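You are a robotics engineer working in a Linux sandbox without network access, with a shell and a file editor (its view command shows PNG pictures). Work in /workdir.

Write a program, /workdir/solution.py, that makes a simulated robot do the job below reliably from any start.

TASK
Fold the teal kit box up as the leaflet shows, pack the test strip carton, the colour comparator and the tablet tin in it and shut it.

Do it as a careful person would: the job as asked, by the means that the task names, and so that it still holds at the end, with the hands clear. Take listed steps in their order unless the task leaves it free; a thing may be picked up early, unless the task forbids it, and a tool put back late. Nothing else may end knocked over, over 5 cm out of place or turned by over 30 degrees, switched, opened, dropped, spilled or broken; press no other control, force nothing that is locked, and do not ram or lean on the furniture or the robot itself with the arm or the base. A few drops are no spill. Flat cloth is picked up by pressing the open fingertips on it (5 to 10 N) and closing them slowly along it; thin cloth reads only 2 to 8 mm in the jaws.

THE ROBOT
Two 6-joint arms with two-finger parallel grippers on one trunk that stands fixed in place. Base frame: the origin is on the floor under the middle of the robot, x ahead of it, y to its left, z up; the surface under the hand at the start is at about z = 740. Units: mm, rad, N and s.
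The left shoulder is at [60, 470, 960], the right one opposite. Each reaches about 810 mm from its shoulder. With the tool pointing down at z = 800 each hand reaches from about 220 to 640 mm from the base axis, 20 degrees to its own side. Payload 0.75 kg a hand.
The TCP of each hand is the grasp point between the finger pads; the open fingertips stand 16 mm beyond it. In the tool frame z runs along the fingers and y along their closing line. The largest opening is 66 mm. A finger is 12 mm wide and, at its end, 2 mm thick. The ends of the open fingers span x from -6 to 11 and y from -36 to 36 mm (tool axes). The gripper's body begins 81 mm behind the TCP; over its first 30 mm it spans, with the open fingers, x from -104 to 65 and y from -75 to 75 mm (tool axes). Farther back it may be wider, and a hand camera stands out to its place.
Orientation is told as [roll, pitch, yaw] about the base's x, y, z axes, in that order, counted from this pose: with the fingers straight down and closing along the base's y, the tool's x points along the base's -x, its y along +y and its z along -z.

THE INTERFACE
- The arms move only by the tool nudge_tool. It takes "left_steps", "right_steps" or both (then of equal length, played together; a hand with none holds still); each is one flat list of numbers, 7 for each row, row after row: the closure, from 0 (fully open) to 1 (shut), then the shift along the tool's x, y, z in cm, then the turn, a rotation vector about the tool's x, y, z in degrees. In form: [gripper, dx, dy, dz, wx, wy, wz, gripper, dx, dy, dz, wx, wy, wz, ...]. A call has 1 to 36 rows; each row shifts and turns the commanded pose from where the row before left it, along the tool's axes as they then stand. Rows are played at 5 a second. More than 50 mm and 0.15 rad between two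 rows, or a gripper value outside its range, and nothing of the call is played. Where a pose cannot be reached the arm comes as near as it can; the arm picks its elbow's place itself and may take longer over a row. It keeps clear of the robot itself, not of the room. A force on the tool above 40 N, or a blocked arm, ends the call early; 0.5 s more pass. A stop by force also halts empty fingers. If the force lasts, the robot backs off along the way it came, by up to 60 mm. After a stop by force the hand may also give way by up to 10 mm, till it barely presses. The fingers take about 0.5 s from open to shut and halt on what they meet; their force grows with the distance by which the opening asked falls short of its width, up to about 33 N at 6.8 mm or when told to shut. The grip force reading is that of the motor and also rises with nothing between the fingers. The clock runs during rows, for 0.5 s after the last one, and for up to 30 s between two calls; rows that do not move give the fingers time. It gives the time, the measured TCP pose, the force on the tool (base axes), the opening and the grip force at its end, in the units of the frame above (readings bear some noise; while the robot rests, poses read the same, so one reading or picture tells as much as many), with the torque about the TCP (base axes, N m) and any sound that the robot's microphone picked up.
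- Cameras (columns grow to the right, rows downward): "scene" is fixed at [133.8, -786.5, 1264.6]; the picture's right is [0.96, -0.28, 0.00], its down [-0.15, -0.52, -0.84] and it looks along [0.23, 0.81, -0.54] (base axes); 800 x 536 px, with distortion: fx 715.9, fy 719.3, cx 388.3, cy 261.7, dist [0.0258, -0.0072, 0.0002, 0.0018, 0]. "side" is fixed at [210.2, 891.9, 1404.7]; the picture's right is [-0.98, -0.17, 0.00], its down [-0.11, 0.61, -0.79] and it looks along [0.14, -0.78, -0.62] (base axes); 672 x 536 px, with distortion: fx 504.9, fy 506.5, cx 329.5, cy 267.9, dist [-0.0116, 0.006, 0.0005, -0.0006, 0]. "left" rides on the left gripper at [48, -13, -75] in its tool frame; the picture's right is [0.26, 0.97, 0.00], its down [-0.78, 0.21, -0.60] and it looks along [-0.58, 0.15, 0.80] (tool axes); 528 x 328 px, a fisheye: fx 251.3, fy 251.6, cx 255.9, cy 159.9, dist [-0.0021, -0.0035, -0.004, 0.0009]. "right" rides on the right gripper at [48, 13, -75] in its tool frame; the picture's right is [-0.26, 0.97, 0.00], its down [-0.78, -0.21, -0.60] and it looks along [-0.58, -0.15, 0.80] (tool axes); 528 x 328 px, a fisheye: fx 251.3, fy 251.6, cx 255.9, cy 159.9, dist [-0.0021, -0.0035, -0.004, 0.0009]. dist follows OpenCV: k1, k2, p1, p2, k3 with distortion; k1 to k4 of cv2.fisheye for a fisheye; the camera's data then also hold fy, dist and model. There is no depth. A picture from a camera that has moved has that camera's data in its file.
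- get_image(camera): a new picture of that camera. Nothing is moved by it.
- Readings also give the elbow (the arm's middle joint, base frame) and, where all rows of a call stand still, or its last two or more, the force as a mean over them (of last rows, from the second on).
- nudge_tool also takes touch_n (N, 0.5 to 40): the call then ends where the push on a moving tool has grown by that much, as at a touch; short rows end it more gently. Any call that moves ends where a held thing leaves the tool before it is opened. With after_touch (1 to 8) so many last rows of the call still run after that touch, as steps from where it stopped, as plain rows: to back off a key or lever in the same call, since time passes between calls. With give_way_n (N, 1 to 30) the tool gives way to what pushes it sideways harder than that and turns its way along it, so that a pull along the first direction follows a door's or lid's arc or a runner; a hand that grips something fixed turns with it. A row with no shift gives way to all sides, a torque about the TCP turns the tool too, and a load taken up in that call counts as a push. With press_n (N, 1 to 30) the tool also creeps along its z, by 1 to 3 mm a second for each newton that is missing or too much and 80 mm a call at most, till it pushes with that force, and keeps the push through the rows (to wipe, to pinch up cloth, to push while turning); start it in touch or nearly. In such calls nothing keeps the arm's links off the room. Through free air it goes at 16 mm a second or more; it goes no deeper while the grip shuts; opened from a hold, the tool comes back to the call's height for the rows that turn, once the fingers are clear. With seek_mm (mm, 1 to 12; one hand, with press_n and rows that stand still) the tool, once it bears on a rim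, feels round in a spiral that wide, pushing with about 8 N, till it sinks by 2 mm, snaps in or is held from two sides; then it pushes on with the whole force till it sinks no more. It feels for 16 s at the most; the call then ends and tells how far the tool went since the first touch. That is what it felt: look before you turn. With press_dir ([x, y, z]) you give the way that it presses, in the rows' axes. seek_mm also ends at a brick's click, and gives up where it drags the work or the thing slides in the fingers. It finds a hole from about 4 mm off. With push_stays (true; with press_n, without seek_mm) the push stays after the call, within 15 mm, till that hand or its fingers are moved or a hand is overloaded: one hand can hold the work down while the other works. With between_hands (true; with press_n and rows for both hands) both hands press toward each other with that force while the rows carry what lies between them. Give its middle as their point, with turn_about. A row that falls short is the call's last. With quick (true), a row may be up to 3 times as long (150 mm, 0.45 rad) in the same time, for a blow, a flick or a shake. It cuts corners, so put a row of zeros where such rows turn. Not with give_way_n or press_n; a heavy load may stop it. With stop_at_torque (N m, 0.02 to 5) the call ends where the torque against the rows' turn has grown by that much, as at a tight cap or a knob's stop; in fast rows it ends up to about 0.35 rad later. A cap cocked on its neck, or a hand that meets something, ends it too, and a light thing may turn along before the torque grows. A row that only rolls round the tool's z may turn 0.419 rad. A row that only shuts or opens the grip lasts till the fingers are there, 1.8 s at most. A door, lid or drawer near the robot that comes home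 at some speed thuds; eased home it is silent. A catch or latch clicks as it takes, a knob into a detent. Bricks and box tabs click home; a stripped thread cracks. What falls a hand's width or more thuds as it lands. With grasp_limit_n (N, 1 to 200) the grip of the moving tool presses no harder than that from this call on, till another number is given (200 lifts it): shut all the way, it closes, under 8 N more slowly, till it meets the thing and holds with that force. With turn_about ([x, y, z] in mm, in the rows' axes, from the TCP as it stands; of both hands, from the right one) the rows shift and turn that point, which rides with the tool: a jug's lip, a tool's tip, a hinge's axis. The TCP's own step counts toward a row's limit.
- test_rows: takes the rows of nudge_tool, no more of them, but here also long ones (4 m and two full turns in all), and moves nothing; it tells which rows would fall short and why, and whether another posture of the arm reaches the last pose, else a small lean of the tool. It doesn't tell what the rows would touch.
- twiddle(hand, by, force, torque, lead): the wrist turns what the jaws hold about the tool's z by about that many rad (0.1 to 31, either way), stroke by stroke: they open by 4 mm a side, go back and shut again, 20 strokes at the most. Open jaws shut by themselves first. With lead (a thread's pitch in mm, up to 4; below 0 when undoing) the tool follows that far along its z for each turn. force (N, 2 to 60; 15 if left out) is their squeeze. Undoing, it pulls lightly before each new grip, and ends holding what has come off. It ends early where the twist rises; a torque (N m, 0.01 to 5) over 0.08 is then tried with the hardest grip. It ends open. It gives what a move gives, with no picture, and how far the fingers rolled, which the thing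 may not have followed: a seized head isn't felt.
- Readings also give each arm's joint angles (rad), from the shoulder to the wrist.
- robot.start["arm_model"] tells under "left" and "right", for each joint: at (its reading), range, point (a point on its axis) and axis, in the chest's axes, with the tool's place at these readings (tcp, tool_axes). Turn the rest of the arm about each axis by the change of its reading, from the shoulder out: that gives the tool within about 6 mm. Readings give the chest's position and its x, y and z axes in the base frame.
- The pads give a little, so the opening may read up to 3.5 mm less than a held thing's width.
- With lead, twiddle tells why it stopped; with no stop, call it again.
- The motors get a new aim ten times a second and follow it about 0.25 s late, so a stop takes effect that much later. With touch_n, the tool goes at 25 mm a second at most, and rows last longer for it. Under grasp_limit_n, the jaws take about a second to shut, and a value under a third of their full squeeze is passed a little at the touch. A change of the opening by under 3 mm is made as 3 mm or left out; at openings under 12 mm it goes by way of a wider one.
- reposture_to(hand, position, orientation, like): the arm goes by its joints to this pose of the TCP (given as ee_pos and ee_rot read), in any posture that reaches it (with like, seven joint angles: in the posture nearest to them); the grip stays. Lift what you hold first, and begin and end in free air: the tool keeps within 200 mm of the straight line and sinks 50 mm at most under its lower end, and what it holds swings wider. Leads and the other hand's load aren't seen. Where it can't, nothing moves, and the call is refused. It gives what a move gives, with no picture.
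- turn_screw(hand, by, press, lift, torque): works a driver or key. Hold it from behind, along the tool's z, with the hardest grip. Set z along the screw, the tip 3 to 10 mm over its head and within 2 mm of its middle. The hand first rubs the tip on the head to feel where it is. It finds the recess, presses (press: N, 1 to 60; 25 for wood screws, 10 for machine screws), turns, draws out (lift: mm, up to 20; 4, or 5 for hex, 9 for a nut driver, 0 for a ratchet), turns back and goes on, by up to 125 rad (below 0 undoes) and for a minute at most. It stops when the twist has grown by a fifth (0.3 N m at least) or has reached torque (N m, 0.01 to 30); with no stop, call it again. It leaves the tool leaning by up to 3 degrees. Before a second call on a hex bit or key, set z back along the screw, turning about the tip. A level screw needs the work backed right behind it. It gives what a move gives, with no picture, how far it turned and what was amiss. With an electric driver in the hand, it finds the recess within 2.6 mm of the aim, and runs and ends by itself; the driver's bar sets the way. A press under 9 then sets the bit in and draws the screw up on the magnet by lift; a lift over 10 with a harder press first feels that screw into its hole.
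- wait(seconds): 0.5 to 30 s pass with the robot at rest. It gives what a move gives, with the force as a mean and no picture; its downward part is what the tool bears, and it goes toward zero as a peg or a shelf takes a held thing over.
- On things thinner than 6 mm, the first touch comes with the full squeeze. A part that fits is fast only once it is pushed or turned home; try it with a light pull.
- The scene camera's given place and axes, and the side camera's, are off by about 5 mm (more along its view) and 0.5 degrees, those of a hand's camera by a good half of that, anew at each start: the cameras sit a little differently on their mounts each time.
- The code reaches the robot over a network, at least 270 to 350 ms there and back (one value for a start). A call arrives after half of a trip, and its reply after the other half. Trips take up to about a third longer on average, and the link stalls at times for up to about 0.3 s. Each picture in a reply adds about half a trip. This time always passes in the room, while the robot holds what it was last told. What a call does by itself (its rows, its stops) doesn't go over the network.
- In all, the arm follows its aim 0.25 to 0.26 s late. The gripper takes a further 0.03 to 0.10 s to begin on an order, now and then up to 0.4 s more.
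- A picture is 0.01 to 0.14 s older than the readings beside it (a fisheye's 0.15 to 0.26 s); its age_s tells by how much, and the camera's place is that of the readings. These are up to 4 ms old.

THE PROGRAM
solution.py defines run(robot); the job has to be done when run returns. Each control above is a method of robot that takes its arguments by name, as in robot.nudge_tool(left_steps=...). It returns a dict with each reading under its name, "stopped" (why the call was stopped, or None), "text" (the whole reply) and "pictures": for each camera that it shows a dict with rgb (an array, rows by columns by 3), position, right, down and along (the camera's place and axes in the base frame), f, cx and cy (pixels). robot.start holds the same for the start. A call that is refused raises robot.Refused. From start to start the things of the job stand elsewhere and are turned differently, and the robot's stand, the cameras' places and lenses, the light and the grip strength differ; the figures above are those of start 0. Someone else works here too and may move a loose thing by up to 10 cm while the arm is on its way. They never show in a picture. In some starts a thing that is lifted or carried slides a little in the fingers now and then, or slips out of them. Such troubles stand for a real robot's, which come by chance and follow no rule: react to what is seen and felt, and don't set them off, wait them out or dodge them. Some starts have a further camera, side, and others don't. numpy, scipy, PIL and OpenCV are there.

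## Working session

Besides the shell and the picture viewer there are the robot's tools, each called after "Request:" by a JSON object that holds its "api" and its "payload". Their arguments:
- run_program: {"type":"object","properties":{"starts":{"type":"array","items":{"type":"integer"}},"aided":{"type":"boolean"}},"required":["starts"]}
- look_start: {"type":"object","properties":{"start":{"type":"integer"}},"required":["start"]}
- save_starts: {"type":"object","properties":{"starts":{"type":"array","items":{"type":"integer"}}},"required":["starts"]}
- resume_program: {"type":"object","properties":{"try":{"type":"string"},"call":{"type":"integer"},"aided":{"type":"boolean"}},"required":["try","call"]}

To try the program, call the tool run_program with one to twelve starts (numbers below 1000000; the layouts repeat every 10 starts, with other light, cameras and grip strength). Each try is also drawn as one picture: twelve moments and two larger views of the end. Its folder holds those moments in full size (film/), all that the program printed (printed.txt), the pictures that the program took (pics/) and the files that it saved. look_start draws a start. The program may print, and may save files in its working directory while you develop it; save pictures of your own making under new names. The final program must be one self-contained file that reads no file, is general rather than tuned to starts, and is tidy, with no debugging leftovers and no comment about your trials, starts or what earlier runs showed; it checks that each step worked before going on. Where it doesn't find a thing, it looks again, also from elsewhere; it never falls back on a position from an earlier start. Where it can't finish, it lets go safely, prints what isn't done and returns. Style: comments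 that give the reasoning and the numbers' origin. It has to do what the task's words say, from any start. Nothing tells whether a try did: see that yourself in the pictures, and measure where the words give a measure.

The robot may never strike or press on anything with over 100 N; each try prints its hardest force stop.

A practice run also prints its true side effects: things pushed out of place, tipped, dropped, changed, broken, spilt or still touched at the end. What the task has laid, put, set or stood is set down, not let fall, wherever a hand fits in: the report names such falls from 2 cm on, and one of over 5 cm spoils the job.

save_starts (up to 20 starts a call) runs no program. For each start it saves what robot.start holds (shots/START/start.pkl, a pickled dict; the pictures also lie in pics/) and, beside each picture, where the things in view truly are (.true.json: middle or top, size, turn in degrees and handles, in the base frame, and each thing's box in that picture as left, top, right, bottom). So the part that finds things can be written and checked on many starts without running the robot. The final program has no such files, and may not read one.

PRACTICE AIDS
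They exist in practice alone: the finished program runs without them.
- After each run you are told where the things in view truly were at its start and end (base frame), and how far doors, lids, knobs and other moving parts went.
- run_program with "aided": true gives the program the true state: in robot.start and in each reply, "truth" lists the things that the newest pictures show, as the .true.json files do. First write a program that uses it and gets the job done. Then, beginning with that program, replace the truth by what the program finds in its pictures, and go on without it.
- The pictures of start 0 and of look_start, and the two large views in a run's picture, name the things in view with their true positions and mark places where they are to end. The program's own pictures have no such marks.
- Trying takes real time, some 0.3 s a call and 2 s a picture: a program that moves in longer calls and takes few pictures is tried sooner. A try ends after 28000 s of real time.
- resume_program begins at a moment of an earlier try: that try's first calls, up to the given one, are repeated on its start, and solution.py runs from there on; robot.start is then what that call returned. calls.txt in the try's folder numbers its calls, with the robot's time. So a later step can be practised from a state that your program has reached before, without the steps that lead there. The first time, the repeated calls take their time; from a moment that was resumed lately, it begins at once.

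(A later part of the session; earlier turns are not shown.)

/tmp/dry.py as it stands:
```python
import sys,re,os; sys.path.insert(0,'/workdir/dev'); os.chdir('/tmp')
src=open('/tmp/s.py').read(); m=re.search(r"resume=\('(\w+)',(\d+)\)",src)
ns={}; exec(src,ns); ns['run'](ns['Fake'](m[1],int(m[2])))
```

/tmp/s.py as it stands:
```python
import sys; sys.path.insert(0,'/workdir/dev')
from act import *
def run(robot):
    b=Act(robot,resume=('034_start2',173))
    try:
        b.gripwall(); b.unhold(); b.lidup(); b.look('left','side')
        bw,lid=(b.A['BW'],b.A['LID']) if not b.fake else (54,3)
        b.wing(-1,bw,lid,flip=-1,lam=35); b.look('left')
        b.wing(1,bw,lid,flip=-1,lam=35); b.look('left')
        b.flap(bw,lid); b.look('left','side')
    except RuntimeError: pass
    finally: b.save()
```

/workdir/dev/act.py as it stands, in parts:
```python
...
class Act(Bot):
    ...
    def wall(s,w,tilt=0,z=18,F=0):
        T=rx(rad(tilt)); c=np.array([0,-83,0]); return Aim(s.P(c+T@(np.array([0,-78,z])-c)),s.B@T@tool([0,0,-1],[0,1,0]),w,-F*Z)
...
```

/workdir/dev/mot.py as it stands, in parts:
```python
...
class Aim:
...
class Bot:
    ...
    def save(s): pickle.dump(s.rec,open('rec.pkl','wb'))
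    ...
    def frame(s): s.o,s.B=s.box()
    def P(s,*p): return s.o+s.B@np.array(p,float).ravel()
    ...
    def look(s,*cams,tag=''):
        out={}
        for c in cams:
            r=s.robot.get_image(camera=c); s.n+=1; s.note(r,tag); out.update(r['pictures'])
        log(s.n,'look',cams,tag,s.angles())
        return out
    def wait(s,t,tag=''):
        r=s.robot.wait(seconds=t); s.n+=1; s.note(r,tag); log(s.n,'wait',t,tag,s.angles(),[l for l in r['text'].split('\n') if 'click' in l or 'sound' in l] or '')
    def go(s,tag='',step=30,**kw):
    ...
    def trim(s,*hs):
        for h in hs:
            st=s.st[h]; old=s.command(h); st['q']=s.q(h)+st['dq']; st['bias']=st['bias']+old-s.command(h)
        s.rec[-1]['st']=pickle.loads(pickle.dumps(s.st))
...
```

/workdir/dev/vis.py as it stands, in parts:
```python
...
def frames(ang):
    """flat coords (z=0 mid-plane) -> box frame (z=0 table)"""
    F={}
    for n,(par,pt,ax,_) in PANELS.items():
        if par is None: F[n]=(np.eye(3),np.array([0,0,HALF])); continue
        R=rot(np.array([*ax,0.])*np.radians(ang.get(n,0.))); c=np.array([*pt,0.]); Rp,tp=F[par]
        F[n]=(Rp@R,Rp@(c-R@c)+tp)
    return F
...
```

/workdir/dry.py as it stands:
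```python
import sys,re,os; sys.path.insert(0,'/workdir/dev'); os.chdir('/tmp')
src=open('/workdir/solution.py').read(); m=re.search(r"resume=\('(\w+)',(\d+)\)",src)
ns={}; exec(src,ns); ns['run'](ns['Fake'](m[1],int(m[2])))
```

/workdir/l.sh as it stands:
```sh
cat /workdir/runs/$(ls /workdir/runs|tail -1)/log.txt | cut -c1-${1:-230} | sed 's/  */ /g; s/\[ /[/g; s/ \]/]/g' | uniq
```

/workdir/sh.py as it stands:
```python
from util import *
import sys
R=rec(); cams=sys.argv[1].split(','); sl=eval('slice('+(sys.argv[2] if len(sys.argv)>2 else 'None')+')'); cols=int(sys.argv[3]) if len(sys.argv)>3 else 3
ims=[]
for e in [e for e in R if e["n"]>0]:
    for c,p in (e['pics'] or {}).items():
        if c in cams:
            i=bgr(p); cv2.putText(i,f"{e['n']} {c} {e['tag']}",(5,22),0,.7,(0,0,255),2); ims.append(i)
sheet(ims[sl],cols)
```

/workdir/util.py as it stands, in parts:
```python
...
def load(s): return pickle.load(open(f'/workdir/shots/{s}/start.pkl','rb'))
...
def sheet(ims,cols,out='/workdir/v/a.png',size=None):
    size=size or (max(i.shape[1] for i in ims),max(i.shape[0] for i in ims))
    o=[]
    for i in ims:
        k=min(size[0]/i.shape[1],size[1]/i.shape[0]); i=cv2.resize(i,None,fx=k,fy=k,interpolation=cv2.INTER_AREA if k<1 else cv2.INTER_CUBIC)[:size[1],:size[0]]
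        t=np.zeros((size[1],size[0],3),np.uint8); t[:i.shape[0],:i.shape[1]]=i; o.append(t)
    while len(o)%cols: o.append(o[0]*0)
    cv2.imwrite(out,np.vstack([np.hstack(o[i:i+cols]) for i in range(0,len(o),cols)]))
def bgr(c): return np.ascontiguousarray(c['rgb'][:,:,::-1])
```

Request:
{"api": "resume_program", "payload": {"try": "034_start2", "call": 173, "aided": true}}

```text
start 2: the program ran to its end; ended at 649 s after 45 calls; force stops 0; side effects: kit box front is still touched; kit box inner is still touched; picture: runs/035_start2/film.png
truly, at the start (base frame, mm): teal kit box middle [346.0, -6.0, 741.0], turned 5.0 degrees; test strip carton middle [358.0, -247.0, 750.0], turned -178.0 degrees; teal kit box inside top [346.0, -4.0, 743.0], turned 5.0 degrees; colour comparator middle [433.0, 404.0, 751.0], turned 116.0 degrees; tablet tin middle [469.0, -274.0, 750.0], turned 74.0 degrees; teal kit box inner wall middle [360.0, -173.0, 741.0], turned to -0.0 degrees (shut 90.0, open 0.0); teal kit box wall top middle [358.0, -144.0, 741.0], turned to -0.0 degrees (shut 90.0, open 0.0); teal kit box front wall middle [355.0, -114.0, 741.0], turned to -0.0 degrees (shut 90.0, open 0.0); teal kit box back wall middle [337.0, 102.0, 741.0], turned to -0.0 degrees (shut 90.0, open 0.0); teal kit box lid middle [328.0, 204.0, 741.0], turned to 0.0 degrees (shut 90.0, open 0.0); teal kit box left front ear middle [227.0, -124.0, 741.0], turned to -0.0 degrees (shut 90.0, open 0.0); teal kit box right front ear middle [483.0, -103.0, 741.0], turned to -0.0 degrees (shut 90.0, open 0.0); teal kit box left back ear middle [209.0, 90.0, 741.0], turned to 0.0 degrees (shut 90.0, open 0.0); teal kit box right back ear middle [465.0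, 112.0, 741.0], turned to 0.0 degrees (shut 90.0, open 0.0); teal kit box left lid wing middle [211.0, 198.0, 741.0], turned to 0.0 degrees (shut 90.0, open 0.0); teal kit box right lid wing middle [445.0, 218.0, 741.0], turned to 0.0 degrees (shut 90.0, open 0.0)
truly, at the end (base frame, mm): teal kit box middle [378.0, 2.0, 741.0], turned -4.0 degrees; test strip carton middle [358.0, -247.0, 750.0], turned -178.0 degrees; teal kit box inside top [378.0, 4.0, 743.0], turned -4.0 degrees; colour comparator middle [433.0, 404.0, 751.0], turned 116.0 degrees; tablet tin middle [469.0, -274.0, 750.0], turned 74.0 degrees; teal kit box inner wall middle [372.0, -73.0, 769.0], turned to 97.9 degrees (shut 90.0, open 0.0); teal kit box front wall middle [372.0, -79.0, 768.0], turned to 89.6 degrees (shut 90.0, open 0.0); teal kit box wall top middle [372.0, -76.0, 795.0], turned to 82.6 degrees (shut 90.0, open 0.0); teal kit box right front ear middle [444.0, -81.0, 769.0], turned to 89.6 degrees (shut 90.0, open 0.0); teal kit box left front ear middle [299.0, -70.0, 769.0], turned to 89.6 degrees (shut 90.0, open 0.0); teal kit box right side middle [480.0, -5.0, 768.0], turned to 88.8 degrees (shut 90.0, open 0.0); teal kit box left side middle [276.0, 10.0, 768.0], turned to 88.8 degrees (shut 90.0, open 0.0); teal kit box right back ear middle [456.0, 75.0, 769.0], turned to 89.4 degrees (shut 90.0, open 0.0); teal kit box left back ear middle [311.0, 87.0, 769.0], turned to 89.0 degrees (shut 90.0, open 0.0); teal kit box lid flap middle [400.0, 282.0, 826.0], turned to 67.6 degrees (shut 90.0, open 0.0); teal kit box back wall middle [386.0, 109.0, 750.0], turned to 18.0 degrees (shut 90.0, open 0.0)
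truly, parts that move: teal kit box inner wall turns from 90 (shut) to 0 (open) degrees: -0 at the start, -0 to 109.1 on the way, 97.9 at the end; teal kit box wall top turns from 90 (shut) to 0 (open) degrees: -0 at the start, -0 to 82.6 on the way, 82.6 at the end; teal kit box front wall turns from 90 (shut) to 0 (open) degrees: -0 at the start, -0 to 90 on the way, 89.6 at the end; teal kit box back wall turns from 90 (shut) to 0 (open) degrees: -0 at the start, -0 to 88.3 on the way, 18 at the end; teal kit box lid turns from 90 (shut) to 0 (open) degrees: 0 at the start, -8.3 to 11 on the way, 1.9 at the end; teal kit box left front ear turns from 90 (shut) to 0 (open) degrees: -0 at the start, -0 to 89.6 on the way, 89.6 at the end; teal kit box right front ear turns from 90 (shut) to 0 (open) degrees: -0 at the start, -0 to 89.6 on the way, 89.6 at the end; teal kit box left back ear turns from 90 (shut) to 0 (open) degrees: 0 at the start, 0 to 89.1 on the way, 89 at the end
```

```bash
cd /workdir; ./l.sh
```

```text
176 grip r p=2,-78,20 e=2,0,2 F=2,2,7 w=8 LS=89 RS=89 LFE=90 RFE=90 LBE=89 RBE=89 FW=90 WT=81 IW=100 box=[374 1 741 -4 0] 
177 unhold l p=-1,43,100 e=0,1,-3 F=-1,2,-5 w=0 
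179 tilt r p=2,-80,21 e=2,2,2 F=6,8,-1 w=8 box=[374 2 750 -4 6] 
181 under l p=1,285,63 e=1,2,0 F=5,1,-5 w=66 LID=2 
182 level r p=2,-78,20 e=3,1,2 F=-5,-8,5 w=8 LID=9 FL=2 box=[375 2 743 -4 1] 
183 raise l p=6,27,235 e=7,5,1 F=-9,12,-4 w=66 WT=82 IW=98 BW=86 LID=11 
184 wait 8 BW=88 LID=9 
185 let l p=2,202,195 e=3,3,3 F=8,-3,0 w=66 LID=1 
188 look ('left', 'side') BW=39
191 grip l p=-128,209,108 e=4,-1,1 F=-6,5,3 w=2 box=[375 3 741 -4 0] 
192 twist l p=-119,193,129 e=2,0,1 F=-1,2,-6 w=2 LID=-2 LW=46 
193 twist l p=-94,187,135 e=-1,0,0 F=-9,6,3 w=2 LW=95 
194 twist l p=-73,200,122 e=-4,1,-2 F=-10,6,4 w=2 LID=-7 LW=138 FL=-23 box=[377 1 741 -4 0] 
195 wait 8 
196 let l p=-99,189,137 e=2,0,2 F=8,-2,-2 w=24 LID=-2 LW=82 FL=-11 
198 look ('left',) 
201 grip l p=133,212,107 e=1,2,0 F=3,1,3 w=2 LID=-1 
202 twist l p=122,195,127 e=1,2,-1 F=10,-2,-2 w=2 LID=2 RW=47 
203 twist l p=93,189,135 e=0,2,0 F=11,-2,-2 w=2 RW=96 
204 twist l p=69,199,123 e=1,3,0 F=8,-2,-4 w=2 LID=-3 RW=141 FL=-22 !lim=-0.02
205 wait 8 
206 let l p=98,187,136 e=0,1,1 F=-9,2,1 w=24 RW=84 FL=-11 
208 look ('left',) 
211 grip l p=0,245,137 e=0,-1,-1 F=5,1,4 w=2 LID=-0 FL=-1 
212 twist l p=0,284,39 e=5,2,3 F=-8,9,4 w=2 FL=115 
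213 wait 8 box=[379 2 741 -5 0] 
214 carry l p=2,193,178 e=2,-2,2 F=-7,10,-1 w=2 LID=3 FL=67 
215 let l p=2,213,163 e=2,-3,2 F=8,-8,0 w=40 LID=2 
218 look ('left', 'side') BW=18
```

View /workdir/runs/035_start2/film.png

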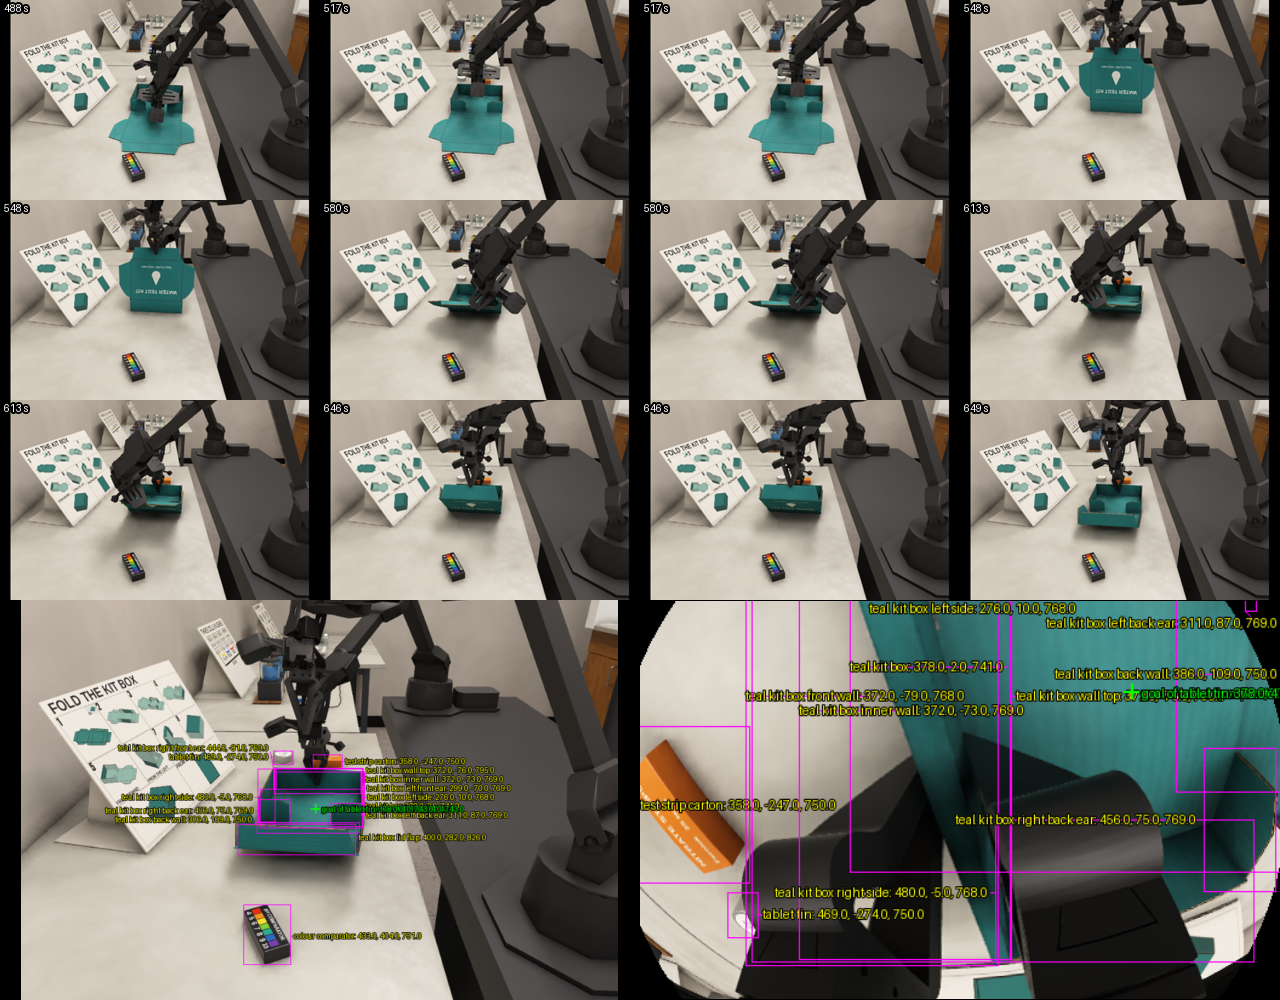

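```bash
cd /workdir; cat >> dev/act.py <<'EOF'
    def onlid(s,bw,lid,r,pitch,w=66):
        """left hand from behind, upper finger's tip on the lid's outer face"""
        R,t=frames(dict(BW=bw,LID=lid))['LID']; b=rad(pitch)
        return Aim(s.P(R@[0,134.5+r,-1.5]+t),s.R([0,-np.cos(b),-np.sin(b)],[0,np.sin(b),-np.cos(b)]),w,finger=-1)
    def ontop(s,dz=0,F=0,w=50):
        return Aim(s.P(0,-76,60+dz),s.R([0,1,-1.1],[1,0,0]),w,-F*Z)
EOF
cat > solution.py <<'EOF'
import sys; sys.path.insert(0,'/workdir/dev')
from act import *
def run(robot):
    b=Act(robot,resume=('035_start2',214)); s=b
    try:
        s.frame()
        def at(b,l,f,w,back=0):
            R,t=frames(dict(BW=b,LID=l,FL=f))['FL']; z=-R[:,1]
            return Aim(s.P(R@[0,295,0]+t-z*back),s.R(z,-R[:,2]),w)
        s.go('carry',step=15,left=[at(b,0,f,0) for b,f in ((65,55),(75,40),(87,25))]); s.wait(8)
        s.go('let',step=15,left=[at(70,0,45,0),at(55,0,62,0),at(42,0,68,0),at(42,0,68,40),at(42,0,68,40)]); s.go('out',left=at(42,0,68,40,70))
        s.look('side')
        s.go('open',right=[s.wall(36),s.wall(36)]); s.go('out',right=s.wall(36,z=90))
        a=s.ontop(50); s.go('over',right=Aim(a.p,a.R,50,joint=True)); s.go('near',step=15,right=s.ontop(12)); s.trim('right')
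        s.go('press',step=4,right=[s.ontop(),s.ontop(F=14)]); s.look('side','right')
    except RuntimeError: pass
    finally: b.save()
EOF
python dry.py
```

```text
(no output)
```

```bash
cd /workdir; python - <<'EOF'
s=open('solution.py').read()
s=s.replace("    except Runtime","""        bw=s.A['BW'] if not s.fake else 40
        a=s.onlid(bw-10,0,125,20,0); s.go('over',left=[Aim(a.p+s.B@[0,110,110],s.onlid(0,0,0,45).R,0,joint=True),Aim(a.p+s.B@[0,90,10],a.R,0)]); s.trim('left')
        s.go('under',step=15,left=a); s.trim('left')
        s.go('raise',step=15,left=[s.onlid(b,0,125,20,0) for b in np.linspace(bw,90,5)]); s.trim('left'); s.look('side')
        for l in (15,30,40,48,56):
            s.go('shut',step=8,left=s.onlid(90,l,120,20+l*.4,0)); s.trim('left')
        s.look('side','right','left')
    except Runtime""")
open('solution.py','w').write(s)
EOF
python dry.py
```

```text
(no output)
```

Request:
{"api": "resume_program", "payload": {"try": "035_start2", "call": 214, "aided": true}}

```text
start 2: the program ran to its end; ended at 697 s after 24 calls; force stops 0; side effects: kit box roll is still touched; kit box lid is still touched; picture: runs/036_start2/film.png
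truly, at the start (base frame, mm): teal kit box middle [346.0, -6.0, 741.0], turned 5.0 degrees; test strip carton middle [358.0, -247.0, 750.0], turned -178.0 degrees; teal kit box inside top [346.0, -4.0, 743.0], turned 5.0 degrees; colour comparator middle [433.0, 404.0, 751.0], turned 116.0 degrees; tablet tin middle [469.0, -274.0, 750.0], turned 74.0 degrees; teal kit box inner wall middle [360.0, -173.0, 741.0], turned to -0.0 degrees (shut 90.0, open 0.0); teal kit box wall top middle [358.0, -144.0, 741.0], turned to -0.0 degrees (shut 90.0, open 0.0); teal kit box front wall middle [355.0, -114.0, 741.0], turned to -0.0 degrees (shut 90.0, open 0.0); teal kit box back wall middle [337.0, 102.0, 741.0], turned to -0.0 degrees (shut 90.0, open 0.0); teal kit box lid middle [328.0, 204.0, 741.0], turned to 0.0 degrees (shut 90.0, open 0.0); teal kit box left front ear middle [227.0, -124.0, 741.0], turned to -0.0 degrees (shut 90.0, open 0.0); teal kit box right front ear middle [483.0, -103.0, 741.0], turned to -0.0 degrees (shut 90.0, open 0.0); teal kit box left back ear middle [209.0, 90.0, 741.0], turned to 0.0 degrees (shut 90.0, open 0.0); teal kit box right back ear middle [465.0, 112.0, 741.0], turned to 0.0 degrees (shut 90.0, open 0.0); teal kit box left lid wing middle [211.0, 198.0, 741.0], turned to 0.0 degrees (shut 90.0, open 0.0); teal kit box right lid wing middle [445.0, 218.0, 741.0], turned to 0.0 degrees (shut 90.0, open 0.0)
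truly, at the end (base frame, mm): teal kit box middle [379.0, 3.0, 742.0], turned -4.0 degrees; test strip carton middle [358.0, -247.0, 750.0], turned -178.0 degrees; colour comparator middle [433.0, 404.0, 751.0], turned 116.0 degrees; tablet tin middle [469.0, -274.0, 750.0], turned 74.0 degrees; teal kit box wall top middle [373.0, -74.0, 795.0], turned to 83.6 degrees (shut 90.0, open 0.0); teal kit box front wall middle [373.0, -78.0, 768.0], turned to 90.3 degrees (shut 90.0, open 0.0); teal kit box inner wall middle [373.0, -71.0, 769.0], turned to 95.6 degrees (shut 90.0, open 0.0); teal kit box lid middle [380.0, 20.0, 837.0], turned to 56.1 degrees (shut 90.0, open 0.0); teal kit box lid flap middle [374.0, -64.0, 871.0], turned to 54.0 degrees (shut 90.0, open 0.0); teal kit box left lid wing middle [281.0, 13.0, 822.0], turned to 87.0 degrees (shut 90.0, open 0.0); teal kit box right lid wing middle [477.0, -1.0, 822.0], turned to 87.0 degrees (shut 90.0, open 0.0); teal kit box back wall middle [385.0, 85.0, 769.0], turned to 90.5 degrees (shut 90.0, open 0.0); teal kit box right side middle [481.0, -4.0, 768.0], turned to 89.0 degrees (shut 90.0, open 0.0); teal kit box left side middle [277.0, 11.0, 768.0], turned to 89.0 degrees (shut 90.0, open 0.0); leaflet middle [723.0, -26.0, 873.0], turned -101.0 degrees
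truly, parts that move: teal kit box inner wall turns from 90 (shut) to 0 (open) degrees: -0 at the start, -0 to 99.7 on the way, 95.6 at the end; teal kit box wall top turns from 90 (shut) to 0 (open) degrees: -0 at the start, -0 to 83.6 on the way, 83.6 at the end; teal kit box front wall turns from 90 (shut) to 0 (open) degrees: -0 at the start, -0 to 90.5 on the way, 90.3 at the end; teal kit box back wall turns from 90 (shut) to 0 (open) degrees: -0 at the start, -0 to 90.5 on the way, 90.5 at the end; teal kit box lid turns from 90 (shut) to 0 (open) degrees: 0 at the start, -8.3 to 56.1 on the way, 56.1 at the end; teal kit box left front ear turns from 90 (shut) to 0 (open) degrees: -0 at the start, -0 to 90.5 on the way, 90.2 at the end; teal kit box right front ear turns from 90 (shut) to 0 (open) degrees: -0 at the start, -0 to 90.5 on the way, 90.3 at the end; teal kit box left back ear turns from 90 (shut) to 0 (open) degrees: 0 at the start, 0 to 89.1 on the way, 89 at the end
```

```bash
cd /workdir; ./l.sh; python sh.py side,right,left -3:None 3 2>/dev/null || python sh.py side,right,left "-3,None" 3
```

```text
215 carry l p=2,89,215 e=2,-1,1 F=-12,16,-5 w=2 LS=89 RS=89 LFE=90 RFE=90 FW=90 WT=83 IW=98 LID=6 LW=82 RW=83 FL=24 box=[378 3 743 -4 1] 
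216 wait 8 
217 let l p=1,229,148 e=1,-4,2 F=8,-7,-2 w=40 LID=0 FL=56 box=[378 3 741 -4 0] 
219 look ('side',) RBE=89 FL=54
220 open r p=3,-76,20 e=3,2,2 F=-6,-8,2 w=36 
224 press r p=0,-75,59 e=0,1,-1 F=-5,-3,16 w=50 IW=96 
226 look ('side', 'right') 
228 under l p=1,239,84 e=1,1,-1 F=1,1,4 w=0 
229 raise l p=3,86,181 e=4,3,1 F=-7,5,2 w=0 LID=6 
230 look ('side',) 
231 shut l p=1,54,169 e=2,2,-2 F=-6,6,1 w=0 LID=14 
232 shut l p=0,24,158 e=1,1,-1 F=-7,7,1 w=0 LID=30 
233 shut l p=0,6,148 e=1,0,0 F=-8,7,2 w=0 LID=40 
234 shut l p=0,-7,137 e=1,0,1 F=-7,9,2 w=0 LID=47 LW=86 RW=86 
235 shut l p=-1,-18,123 e=0,0,0 F=-6,8,2 w=0 BW=90 LID=56 
238 look ('side', 'right', 'left') 
```

View /workdir/v/a.png

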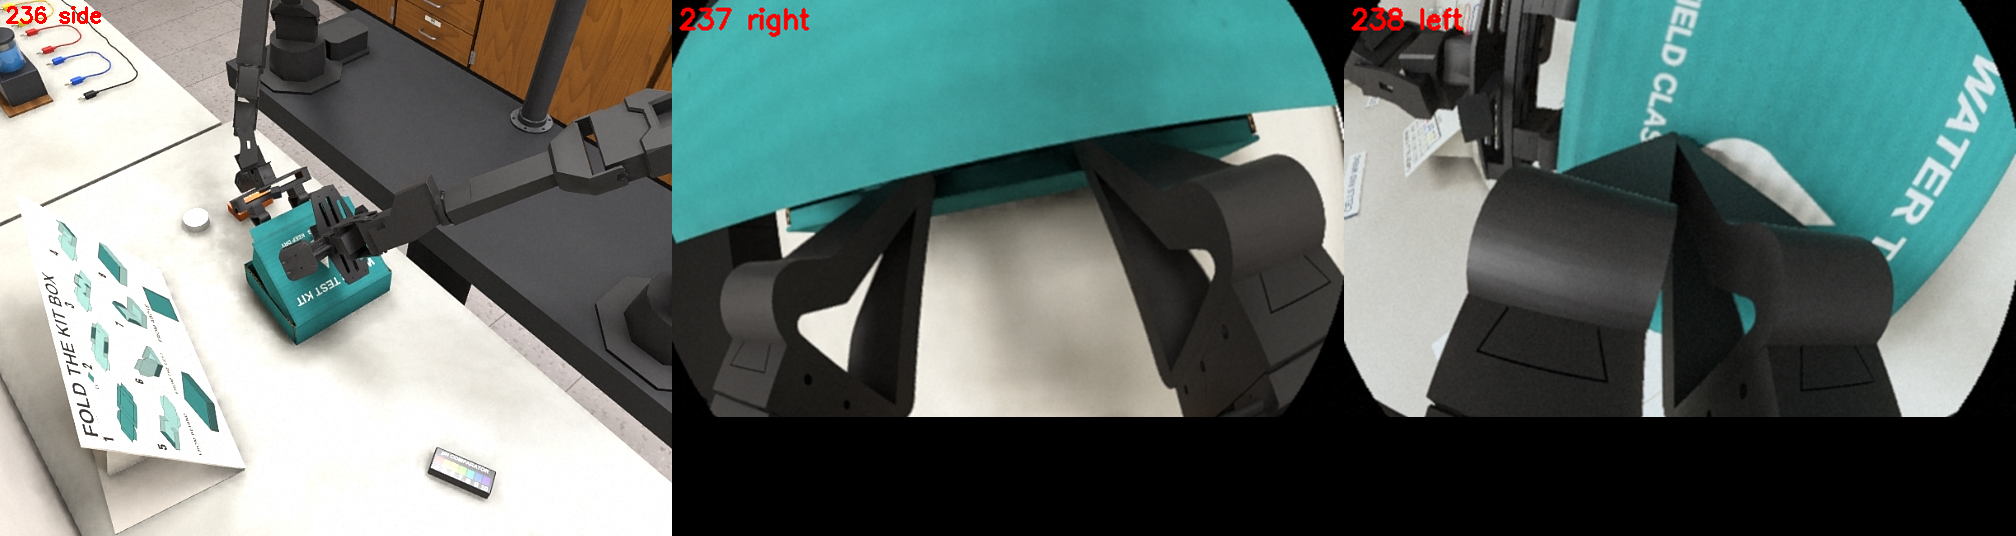

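```bash
cd /workdir; cat >> dev/act.py <<'EOF'
    def onflap(s,lid,fl,r,pitch=40,w=50,off=0):
        R,t=frames(dict(BW=90,LID=lid,FL=fl))['FL']; b=rad(pitch)
        return Aim(s.P(R@[0,287.7+r,-1.5-off]+t),s.R([0,np.cos(b),-np.sin(b)],[1,0,0]),w)
EOF
cat > solution.py <<'EOF'
import sys; sys.path.insert(0,'/workdir/dev')
from act import *
def run(robot):
    b=Act(robot,resume=('036_start2',238)); s=b
    try:
        s.frame()
        a=s.ontop(5); s.go('off',step=6,right=[s.ontop(),a,Aim(a.p+s.B@[0,-55,30],a.R,50,step=20)])
        s.go('over',right=[Aim(a.p+s.B@[0,-50,85],a.R,50),s.onflap(56,54,30,off=20)]); s.trim('right'); s.look('side')
        for fl in (70,90,110):
            s.go('tuck',step=6,right=s.onflap(56,fl,30)); s.trim('right')
        s.look('side')
        for l in (64,70,75,80):
            s.go('shut',step=6,left=s.onlid(90,l,120,45,0),right=s.onflap(l,110,np.interp(l,[70,80],[30,14]))); s.trim('left','right')
        s.look('side')
        a=s.onflap(80,110,14); s.go('out',right=Aim(a.p-a.R[:,2]*60,a.R,50))
        s.go('shut',step=6,left=s.onlid(90,86,120,50,0)); a=s.onlid(90,90,120,50,0); s.go('shut',step=4,left=[a,Aim(a.p,a.R,0,-8*Z)]); s.wait(8)
        s.go('up',step=6,left=[a,Aim(a.p+20*Z,a.R,0),Aim(a.p+90*Z,a.R,0,step=30)]); s.wait(1); s.wait(10); s.wait(30)
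        s.look('side','right','left')
    except RuntimeError: pass
    finally: b.save()
EOF
python dry.py
```

```text
(no output)
```

Request:
{"api": "resume_program", "payload": {"try": "036_start2", "call": 238, "aided": true}}

```text
start 2: the program ran to its end; ended at 775 s after 23 calls; force stops 0; side effects: none; picture: runs/037_start2/film.png
truly, at the start (base frame, mm): teal kit box middle [346.0, -6.0, 741.0], turned 5.0 degrees; test strip carton middle [358.0, -247.0, 750.0], turned -178.0 degrees; teal kit box inside top [346.0, -4.0, 743.0], turned 5.0 degrees; colour comparator middle [433.0, 404.0, 751.0], turned 116.0 degrees; tablet tin middle [469.0, -274.0, 750.0], turned 74.0 degrees; teal kit box inner wall middle [360.0, -173.0, 741.0], turned to -0.0 degrees (shut 90.0, open 0.0); teal kit box wall top middle [358.0, -144.0, 741.0], turned to -0.0 degrees (shut 90.0, open 0.0); teal kit box front wall middle [355.0, -114.0, 741.0], turned to -0.0 degrees (shut 90.0, open 0.0); teal kit box back wall middle [337.0, 102.0, 741.0], turned to -0.0 degrees (shut 90.0, open 0.0); teal kit box lid middle [328.0, 204.0, 741.0], turned to 0.0 degrees (shut 90.0, open 0.0); teal kit box left front ear middle [227.0, -124.0, 741.0], turned to -0.0 degrees (shut 90.0, open 0.0); teal kit box right front ear middle [483.0, -103.0, 741.0], turned to -0.0 degrees (shut 90.0, open 0.0); teal kit box left back ear middle [209.0, 90.0, 741.0], turned to 0.0 degrees (shut 90.0, open 0.0); teal kit box right back ear middle [465.0, 112.0, 741.0], turned to 0.0 degrees (shut 90.0, open 0.0); teal kit box left lid wing middle [211.0, 198.0, 741.0], turned to 0.0 degrees (shut 90.0, open 0.0); teal kit box right lid wing middle [445.0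, 218.0, 741.0], turned to 0.0 degrees (shut 90.0, open 0.0)
truly, at the end (base frame, mm): teal kit box middle [376.0, 23.0, 741.0], turned -3.0 degrees; test strip carton middle [358.0, -247.0, 750.0], turned -178.0 degrees; teal kit box inside top [376.0, 25.0, 743.0], turned -3.0 degrees; colour comparator middle [433.0, 404.0, 751.0], turned 116.0 degrees; tablet tin middle [469.0, -274.0, 750.0], turned 74.0 degrees; teal kit box lid flap middle [373.0, -43.0, 874.0], turned to 25.7 degrees (shut 90.0, open 0.0); teal kit box wall top middle [373.0, -55.0, 795.0], turned to 83.9 degrees (shut 90.0, open 0.0); teal kit box lid middle [377.0, 44.0, 833.0], turned to 65.3 degrees (shut 90.0, open 0.0); teal kit box front wall middle [372.0, -59.0, 768.0], turned to 89.5 degrees (shut 90.0, open 0.0); teal kit box inner wall middle [373.0, -51.0, 769.0], turned to 95.3 degrees (shut 90.0, open 0.0); teal kit box right lid wing middle [475.0, 27.0, 818.0], turned to 87.3 degrees (shut 90.0, open 0.0); teal kit box left lid wing middle [279.0, 36.0, 818.0], turned to 87.3 degrees (shut 90.0, open 0.0); teal kit box right side middle [478.0, 18.0, 768.0], turned to 89.2 degrees (shut 90.0, open 0.0); teal kit box left side middle [275.0, 28.0, 768.0], turned to 89.2 degrees (shut 90.0, open 0.0); teal kit box back wall middle [380.0, 108.0, 768.0], turned to 83.9 degrees (shut 90.0, open 0.0); teal kit box right back ear middle [452.0, 98.0, 768.0], turned to 89.2 degrees (shut 90.0, open 0.0)
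truly, parts that move: teal kit box inner wall turns from 90 (shut) to 0 (open) degrees: -0 at the start, -0 to 97.9 on the way, 95.3 at the end; teal kit box wall top turns from 90 (shut) to 0 (open) degrees: -0 at the start, -0 to 83.9 on the way, 83.9 at the end; teal kit box front wall turns from 90 (shut) to 0 (open) degrees: -0 at the start, -0 to 90.5 on the way, 89.5 at the end; teal kit box back wall turns from 90 (shut) to 0 (open) degrees: -0 at the start, -0 to 90.5 on the way, 83.9 at the end; teal kit box lid turns from 90 (shut) to 0 (open) degrees: 0 at the start, -0.2 to 88.2 on the way, 65.3 at the end; teal kit box left front ear turns from 90 (shut) to 0 (open) degrees: -0 at the start, -0 to 90.5 on the way, 89.6 at the end; teal kit box right front ear turns from 90 (shut) to 0 (open) degrees: -0 at the start, -0 to -0 on the way, -0 at the end; teal kit box left back ear turns from 90 (shut) to 0 (open) degrees: 0 at the start, 0 to 0 on the way, 0 at the end
```

```bash
cd /workdir; ./l.sh
```

```text
239 off r p=2,-128,94 e=0,1,-1 F=6,4,-5 w=50 LS=89 RS=89 LFE=90 FW=90 WT=84 IW=95 BW=90 LID=56 LW=87 RW=87 FL=54 box=[377 1 741 -4 0] 
241 look ('side',) 
242 tuck r p=4,-69,126 e=2,0,3 F=-4,-5,3 w=50 FL=67 
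243 tuck r p=4,-73,117 e=0,0,0 F=-5,-7,3 w=50 LID=60 box=[375 13 741 -3 0] 
244 tuck r p=4,-76,110 e=-1,0,-1 F=-4,-6,3 w=50 LID=62 box=[375 25 741 -3 0] 
245 look ('side',) 
246 shut r p=1,-84,89 e=-4,1,-3 F=1,1,4 w=50 LID=69 FL=65 box=[374 27 741 -3 0] 
247 shut r p=2,-88,77 e=-2,1,0 F=1,1,3 w=50 LID=73 FL=64 
248 shut r p=1,-90,72 e=-1,0,0 F=1,2,3 w=50 LID=77 FL=55 box=[376 28 741 -2 0] 
249 shut r p=2,-93,67 e=1,0,0 F=0,2,3 w=50 LID=82 
250 look ('side',) 
252 shut l p=4,-61,67 e=1,1,2 F=-7,9,5 w=0 LID=86 FL=40 
253 shut l p=4,-62,61 e=3,-2,5 F=-4,4,14 w=0 LID=88 FL=8 box=[377 25 741 -2 0] 
254 wait 8 
256 wait 1 BW=84 LID=65 FL=26 box=[376 23 741 -3 0] 
257 wait 10 
258 wait 30 
261 look ('side', 'right', 'left') 
```

```bash
cd /workdir; cat >> dev/act.py <<'EOF'
    def vee(s,lid,fl,a,b,back=0,pitch=None,w=None,F=0):
        Fr=frames(dict(BW=90,LID=lid,FL=fl)); U=Fr['LID'][0]@[0,287.7-a,-1.5]+Fr['LID'][1]; L=Fr['FL'][0]@[0,287.7+b,-1.5]+Fr['FL'][1]
        p=np.arctan2((U-L)[1],(U-L)[2]) if pitch is None else rad(pitch); R=s.R([0,np.cos(p),-np.sin(p)],[0,np.sin(p),np.cos(p)])
        return Aim(s.P(U)-R[:,2]*back,R,np.linalg.norm(U-L) if w is None else w,-F*Z,finger=1)
EOF
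cat > solution.py <<'EOF'
import sys; sys.path.insert(0,'/workdir/dev')
from act import *
def run(robot):
    b=Act(robot,resume=('036_start2',232)); s=b
    try:
        s.frame()
        s.go('shut',step=8,left=s.onlid(90,32,118,42,66)); s.trim('left')
        s.go('shut',step=8,left=[s.onlid(90,42,85,52,66),s.onlid(90,52,47,60,66)]); s.trim('left')
        s.go('corner',step=8,left=s.onlid(90,54,46,35,66)); s.trim('left'); s.look('side')
        a=s.ontop(5); s.go('off',step=6,right=[s.ontop(),a,Aim(a.p+s.B@[0,-60,30],a.R,50,step=20)])
        v=s.vee(54,55,25,32,60); s.go('over',right=[Aim(a.p+s.B@[0,-80,100],a.R,50),Aim(v.p,v.R,v.w,joint=True),s.vee(54,55,25,32,15)]); s.trim('right'); s.look('side')
        for l,fl,a_,b_ in ((56,60,25,32),(58,80,24,28),(60,98,23,26),(62,112,22,24),(68,112,22,24),(74,112,22,23),(79,112,22,20)):
            s.go('tuck',step=6,right=s.vee(l,fl,a_,b_)); s.trim('right')
        s.look('side')
        s.go('level',step=6,right=[s.vee(80,112,22,20,pitch=85,w=24)]); s.trim('right')
        s.go('shut',step=4,right=[s.vee(90,90,22,20,pitch=88,w=12),s.vee(90,90,22,20,pitch=88,w=12,F=8)]); s.wait(8)
        a=s.onlid(90,54,46,35,66); s.go('out',left=Aim(a.p-a.R[:,2]*80,a.R,66))
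        s.go('up',step=6,right=[s.vee(90,90,22,20,k,pitch=88,w=12) for k in (0,20,70)]); s.wait(1); s.wait(10); s.wait(30)
        s.look('side','right','left')
    except RuntimeError: pass
    finally: b.save()
EOF
python dry.py
```

```text
(no output)
```

Request:
{"api": "resume_program", "payload": {"try": "036_start2", "call": 232, "aided": true}}

```text
start 2: the program ran to its end; ended at 788 s after 26 calls; force stops 0; side effects: none; picture: runs/038_start2/film.png
truly, at the start (base frame, mm): teal kit box middle [346.0, -6.0, 741.0], turned 5.0 degrees; test strip carton middle [358.0, -247.0, 750.0], turned -178.0 degrees; teal kit box inside top [346.0, -4.0, 743.0], turned 5.0 degrees; colour comparator middle [433.0, 404.0, 751.0], turned 116.0 degrees; tablet tin middle [469.0, -274.0, 750.0], turned 74.0 degrees; teal kit box inner wall middle [360.0, -173.0, 741.0], turned to -0.0 degrees (shut 90.0, open 0.0); teal kit box wall top middle [358.0, -144.0, 741.0], turned to -0.0 degrees (shut 90.0, open 0.0); teal kit box front wall middle [355.0, -114.0, 741.0], turned to -0.0 degrees (shut 90.0, open 0.0); teal kit box back wall middle [337.0, 102.0, 741.0], turned to -0.0 degrees (shut 90.0, open 0.0); teal kit box lid middle [328.0, 204.0, 741.0], turned to 0.0 degrees (shut 90.0, open 0.0); teal kit box left front ear middle [227.0, -124.0, 741.0], turned to -0.0 degrees (shut 90.0, open 0.0); teal kit box right front ear middle [483.0, -103.0, 741.0], turned to -0.0 degrees (shut 90.0, open 0.0); teal kit box left back ear middle [209.0, 90.0, 741.0], turned to 0.0 degrees (shut 90.0, open 0.0); teal kit box right back ear middle [465.0, 112.0, 741.0], turned to 0.0 degrees (shut 90.0, open 0.0); teal kit box left lid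 wing middle [211.0, 198.0, 741.0], turned to 0.0 degrees (shut 90.0, open 0.0); teal kit box right lid wing middle [445.0, 218.0, 741.0], turned to 0.0 degrees (shut 90.0, open 0.0)
truly, at the end (base frame, mm): teal kit box middle [379.0, 7.0, 741.0], turned -3.0 degrees; test strip carton middle [358.0, -247.0, 750.0], turned -178.0 degrees; teal kit box inside top [379.0, 8.0, 743.0], turned -3.0 degrees; colour comparator middle [433.0, 404.0, 751.0], turned 116.0 degrees; tablet tin middle [469.0, -274.0, 750.0], turned 74.0 degrees; teal kit box wall top middle [375.0, -72.0, 795.0], turned to 84.7 degrees (shut 90.0, open 0.0); teal kit box back wall middle [384.0, 89.0, 768.0], turned to 87.7 degrees (shut 90.0, open 0.0); teal kit box lid middle [380.0, 14.0, 791.0], turned to 94.7 degrees (shut 90.0, open 0.0); teal kit box inner wall middle [375.0, -68.0, 769.0], turned to 94.5 degrees (shut 90.0, open 0.0); teal kit box left back ear middle [312.0, 89.0, 768.0], turned to 89.5 degrees (shut 90.0, open 0.0); teal kit box front wall middle [374.0, -75.0, 768.0], turned to 89.5 degrees (shut 90.0, open 0.0); teal kit box lid flap middle [375.0, -63.0, 766.0], turned to 85.0 degrees (shut 90.0, open 0.0); teal kit box right lid wing middle [477.0, 5.0, 771.0], turned to 88.1 degrees (shut 90.0, open 0.0); teal kit box right side middle [481.0, 1.0, 768.0], turned to 89.7 degrees (shut 90.0, open 0.0); teal kit box left lid wing middle [282.0, 17.0, 771.0], turned to 88.1 degrees (shut 90.0, open 0.0); teal kit box left side middle [278.0, 13.0, 768.0], turned to 89.7 degrees (shut 90.0, open 0.0)
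truly, parts that move: teal kit box inner wall turns from 90 (shut) to 0 (open) degrees: -0 at the start, -0 to 97.9 on the way, 94.5 at the end; teal kit box wall top turns from 90 (shut) to 0 (open) degrees: -0 at the start, -0 to 84.7 on the way, 84.7 at the end; teal kit box front wall turns from 90 (shut) to 0 (open) degrees: -0 at the start, -0 to 90.5 on the way, 89.5 at the end; teal kit box back wall turns from 90 (shut) to 0 (open) degrees: -0 at the start, -0 to 90.5 on the way, 87.7 at the end; teal kit box lid turns from 90 (shut) to 0 (open) degrees: 0 at the start, -0.2 to 94.7 on the way, 94.7 at the end; teal kit box left front ear turns from 90 (shut) to 0 (open) degrees: -0 at the start, -0 to 90.5 on the way, 89.6 at the end; teal kit box right front ear turns from 90 (shut) to 0 (open) degrees: -0 at the start, -0 to -0 on the way, -0 at the end; teal kit box left back ear turns from 90 (shut) to 0 (open) degrees: 0 at the start, 0 to 90.1 on the way, 89.5 at the end
```

```bash
cd /workdir; ./l.sh
```

```text
233 shut l p=-1,38,133 e=-1,-3,2 F=-5,6,2 w=66 RS=89 LFE=90 LBE=90 FW=90 WT=84 IW=95 BW=90 LID=33 LW=82 RW=83 FL=54 box=[379 4 741 -4 0] 
234 shut l p=1,70,72 e=1,-3,4 F=-7,6,5 w=66 RBE=90 LID=51 LW=87 RW=87 
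235 corner l p=-1,64,56 e=-1,1,0 F=2,1,4 w=66 LID=54 
236 look ('side',) 
237 off r p=1,-134,94 e=1,2,-1 F=6,6,-5 w=50 
239 look ('side',) LS=89
240 tuck r p=-2,-48,126 e=-2,1,-1 F=7,11,0 w=50 LID=56 FL=60 
241 tuck r p=-1,-49,120 e=-1,0,0 F=6,9,0 w=42 LID=59 FL=73 
242 tuck r p=0,-49,114 e=2,-2,0 F=5,7,0 w=34 BW=88 LID=64 FL=85 
243 tuck r p=0,-48,111 e=2,-1,1 F=4,5,-1 w=27 BW=85 LID=69 FL=94 
244 tuck r p=0,-53,98 e=2,-1,1 F=1,-2,6 w=27 LID=74 
245 tuck r p=0,-58,81 e=1,-1,-2 F=2,-2,5 w=27 BW=86 LID=80 
246 tuck r p=-1,-60,71 e=-1,0,-1 F=0,-2,4 w=26 LID=84 FL=92 box=[379 6 741 -4 0] 
247 look ('side',) 
248 level r p=-2,-59,79 e=-2,4,2 F=-5,-9,1 w=23 
249 shut r p=-1,-62,51 e=1,-2,-5 F=1,0,5 w=12 LID=94 FL=85 
250 wait 8 
253 wait 1 
254 wait 10 
255 wait 30 
258 look ('side', 'right', 'left') 
```

View /workdir/runs/038_start2/film.png

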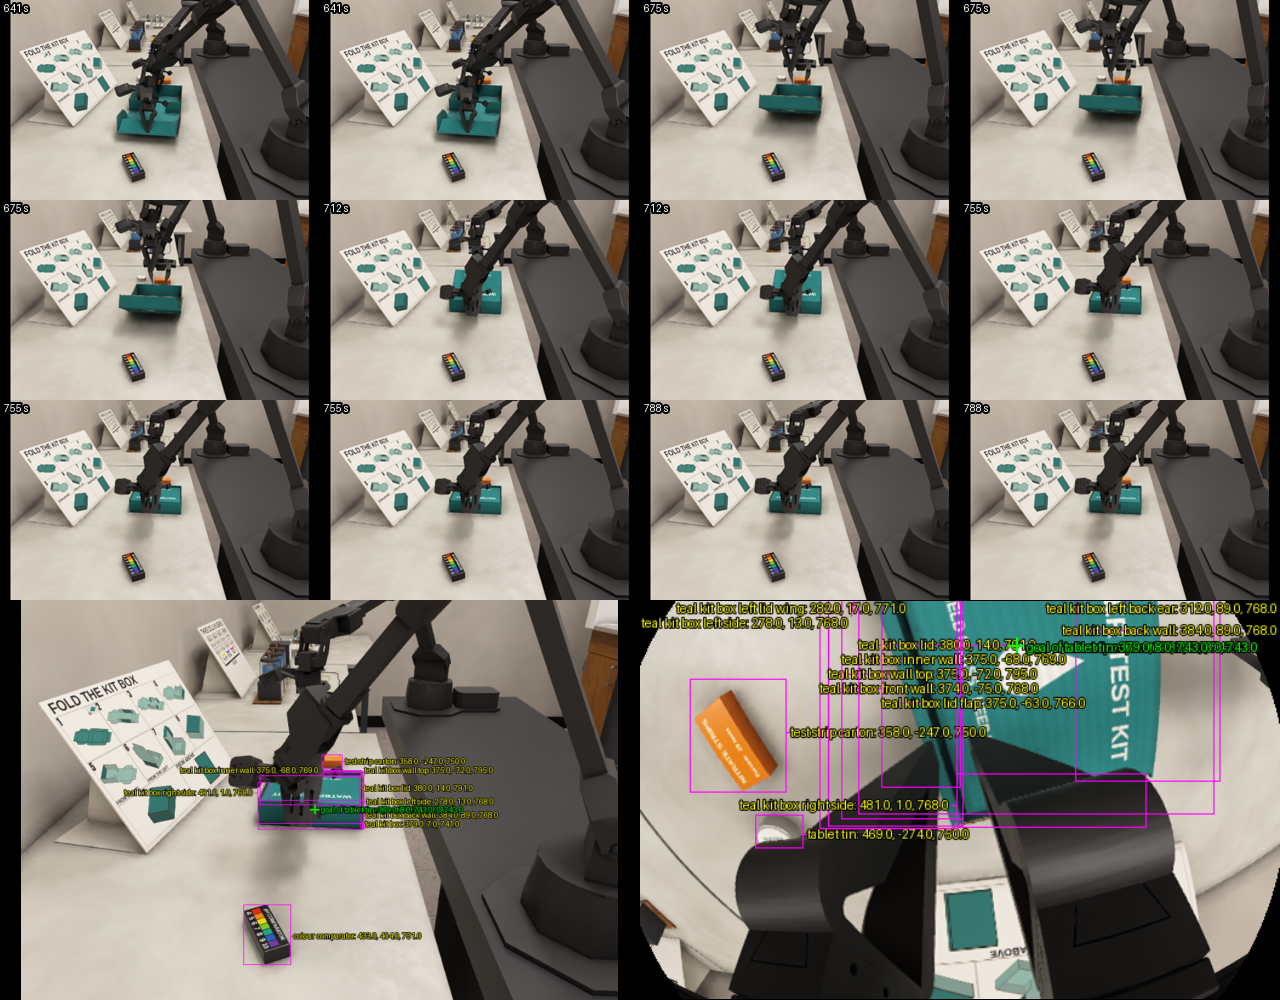

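```bash
cd /workdir; python -c "
from util import *
sheet([bgr(load(s)['pictures']['scene']) for s in (0,1,3,4,5,6,7,8,9,12,15,18)],3,size=(640,430))
for s in range(20):
    P=load(s)['pictures']; print(s,list(P),P['scene']['position'],P['scene']['rgb'].shape,round(P['scene']['f']),P['left']['rgb'].shape,round(P['left']['f']),P['left']['model'])
"
```

```text
0 ['scene', 'right', 'left', 'side'] [ 133.8 -786.5 1264.6] (536, 800, 3) 716 (328, 528, 3) 251 fisheye
1 ['scene', 'right', 'left', 'side'] [ 123.6  749.3 1154.8] (536, 800, 3) 705 (328, 528, 3) 251 fisheye
2 ['scene', 'right', 'left', 'side'] [ 352.9  902.5 1194.1] (536, 800, 3) 632 (328, 528, 3) 251 fisheye
3 ['scene', 'right', 'left', 'side'] [  119.  -1155.5  1163.9] (536, 800, 3) 726 (328, 528, 3) 251 fisheye
4 ['scene', 'right', 'left', 'side'] [ 165.   900.2 1144.8] (536, 800, 3) 683 (328, 528, 3) 251 fisheye
5 ['scene', 'right', 'left', 'side'] [ 156.6  858.5 1153.4] (536, 800, 3) 632 (328, 528, 3) 251 fisheye
6 ['scene', 'right', 'left', 'side'] [  60.4 -670.  1166.8] (536, 800, 3) 710 (328, 528, 3) 251 fisheye
7 ['scene', 'right', 'left', 'side'] [ 138.5  819.7 1125.9] (536, 800, 3) 726 (328, 528, 3) 251 fisheye
8 ['scene', 'right', 'left', 'side'] [   47.2 -1267.8  1323.9] (536, 800, 3) 726 (328, 528, 3) 251 fisheye
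9 ['scene', 'right', 'left', 'side'] [  93.5 1212.  1309.3] (536, 800, 3) 726 (328, 528, 3) 251 fisheye
10 ['scene', 'right', 'left', 'side'] [ 137.2 -807.4 1209.3] (536, 800, 3) 726 (328, 528, 3) 251 fisheye
11 ['scene', 'right', 'left', 'side'] [ 102.4  706.9 1251.8] (536, 800, 3) 722 (328, 528, 3) 251 fisheye
12 ['scene', 'right', 'left', 'side'] [ 125.6  862.3 1197.8] (536, 800, 3) 723 (328, 528, 3) 251 fisheye
13 ['scene', 'right', 'left', 'side'] [ 452.9 -848.3 1136.2] (536, 800, 3) 673 (328, 528, 3) 251 fisheye
14 ['scene', 'right', 'left', 'side'] [ 230.6  911.6 1151.8] (536, 800, 3) 677 (328, 528, 3) 251 fisheye
15 ['scene', 'right', 'left', 'side'] [ 112.5  860.8 1078.3] (536, 800, 3) 677 (328, 528, 3) 251 fisheye
16 ['scene', 'right', 'left', 'side'] [  29.4  965.6 1055.1] (536, 800, 3) 726 (328, 528, 3) 251 fisheye
17 ['scene', 'right', 'left', 'side'] [ 102.7 -883.2 1143.5] (536, 800, 3) 726 (328, 528, 3) 251 fisheye
18 ['scene', 'right', 'left', 'side'] [ 282.7 -966.9 1252.2] (536, 800, 3) 646 (328, 528, 3) 251 fisheye
19 ['scene', 'right', 'left', 'side'] [ 276.9 -887.1 1200. ] (536, 800, 3) 709 (328, 528, 3) 251 fisheye
```

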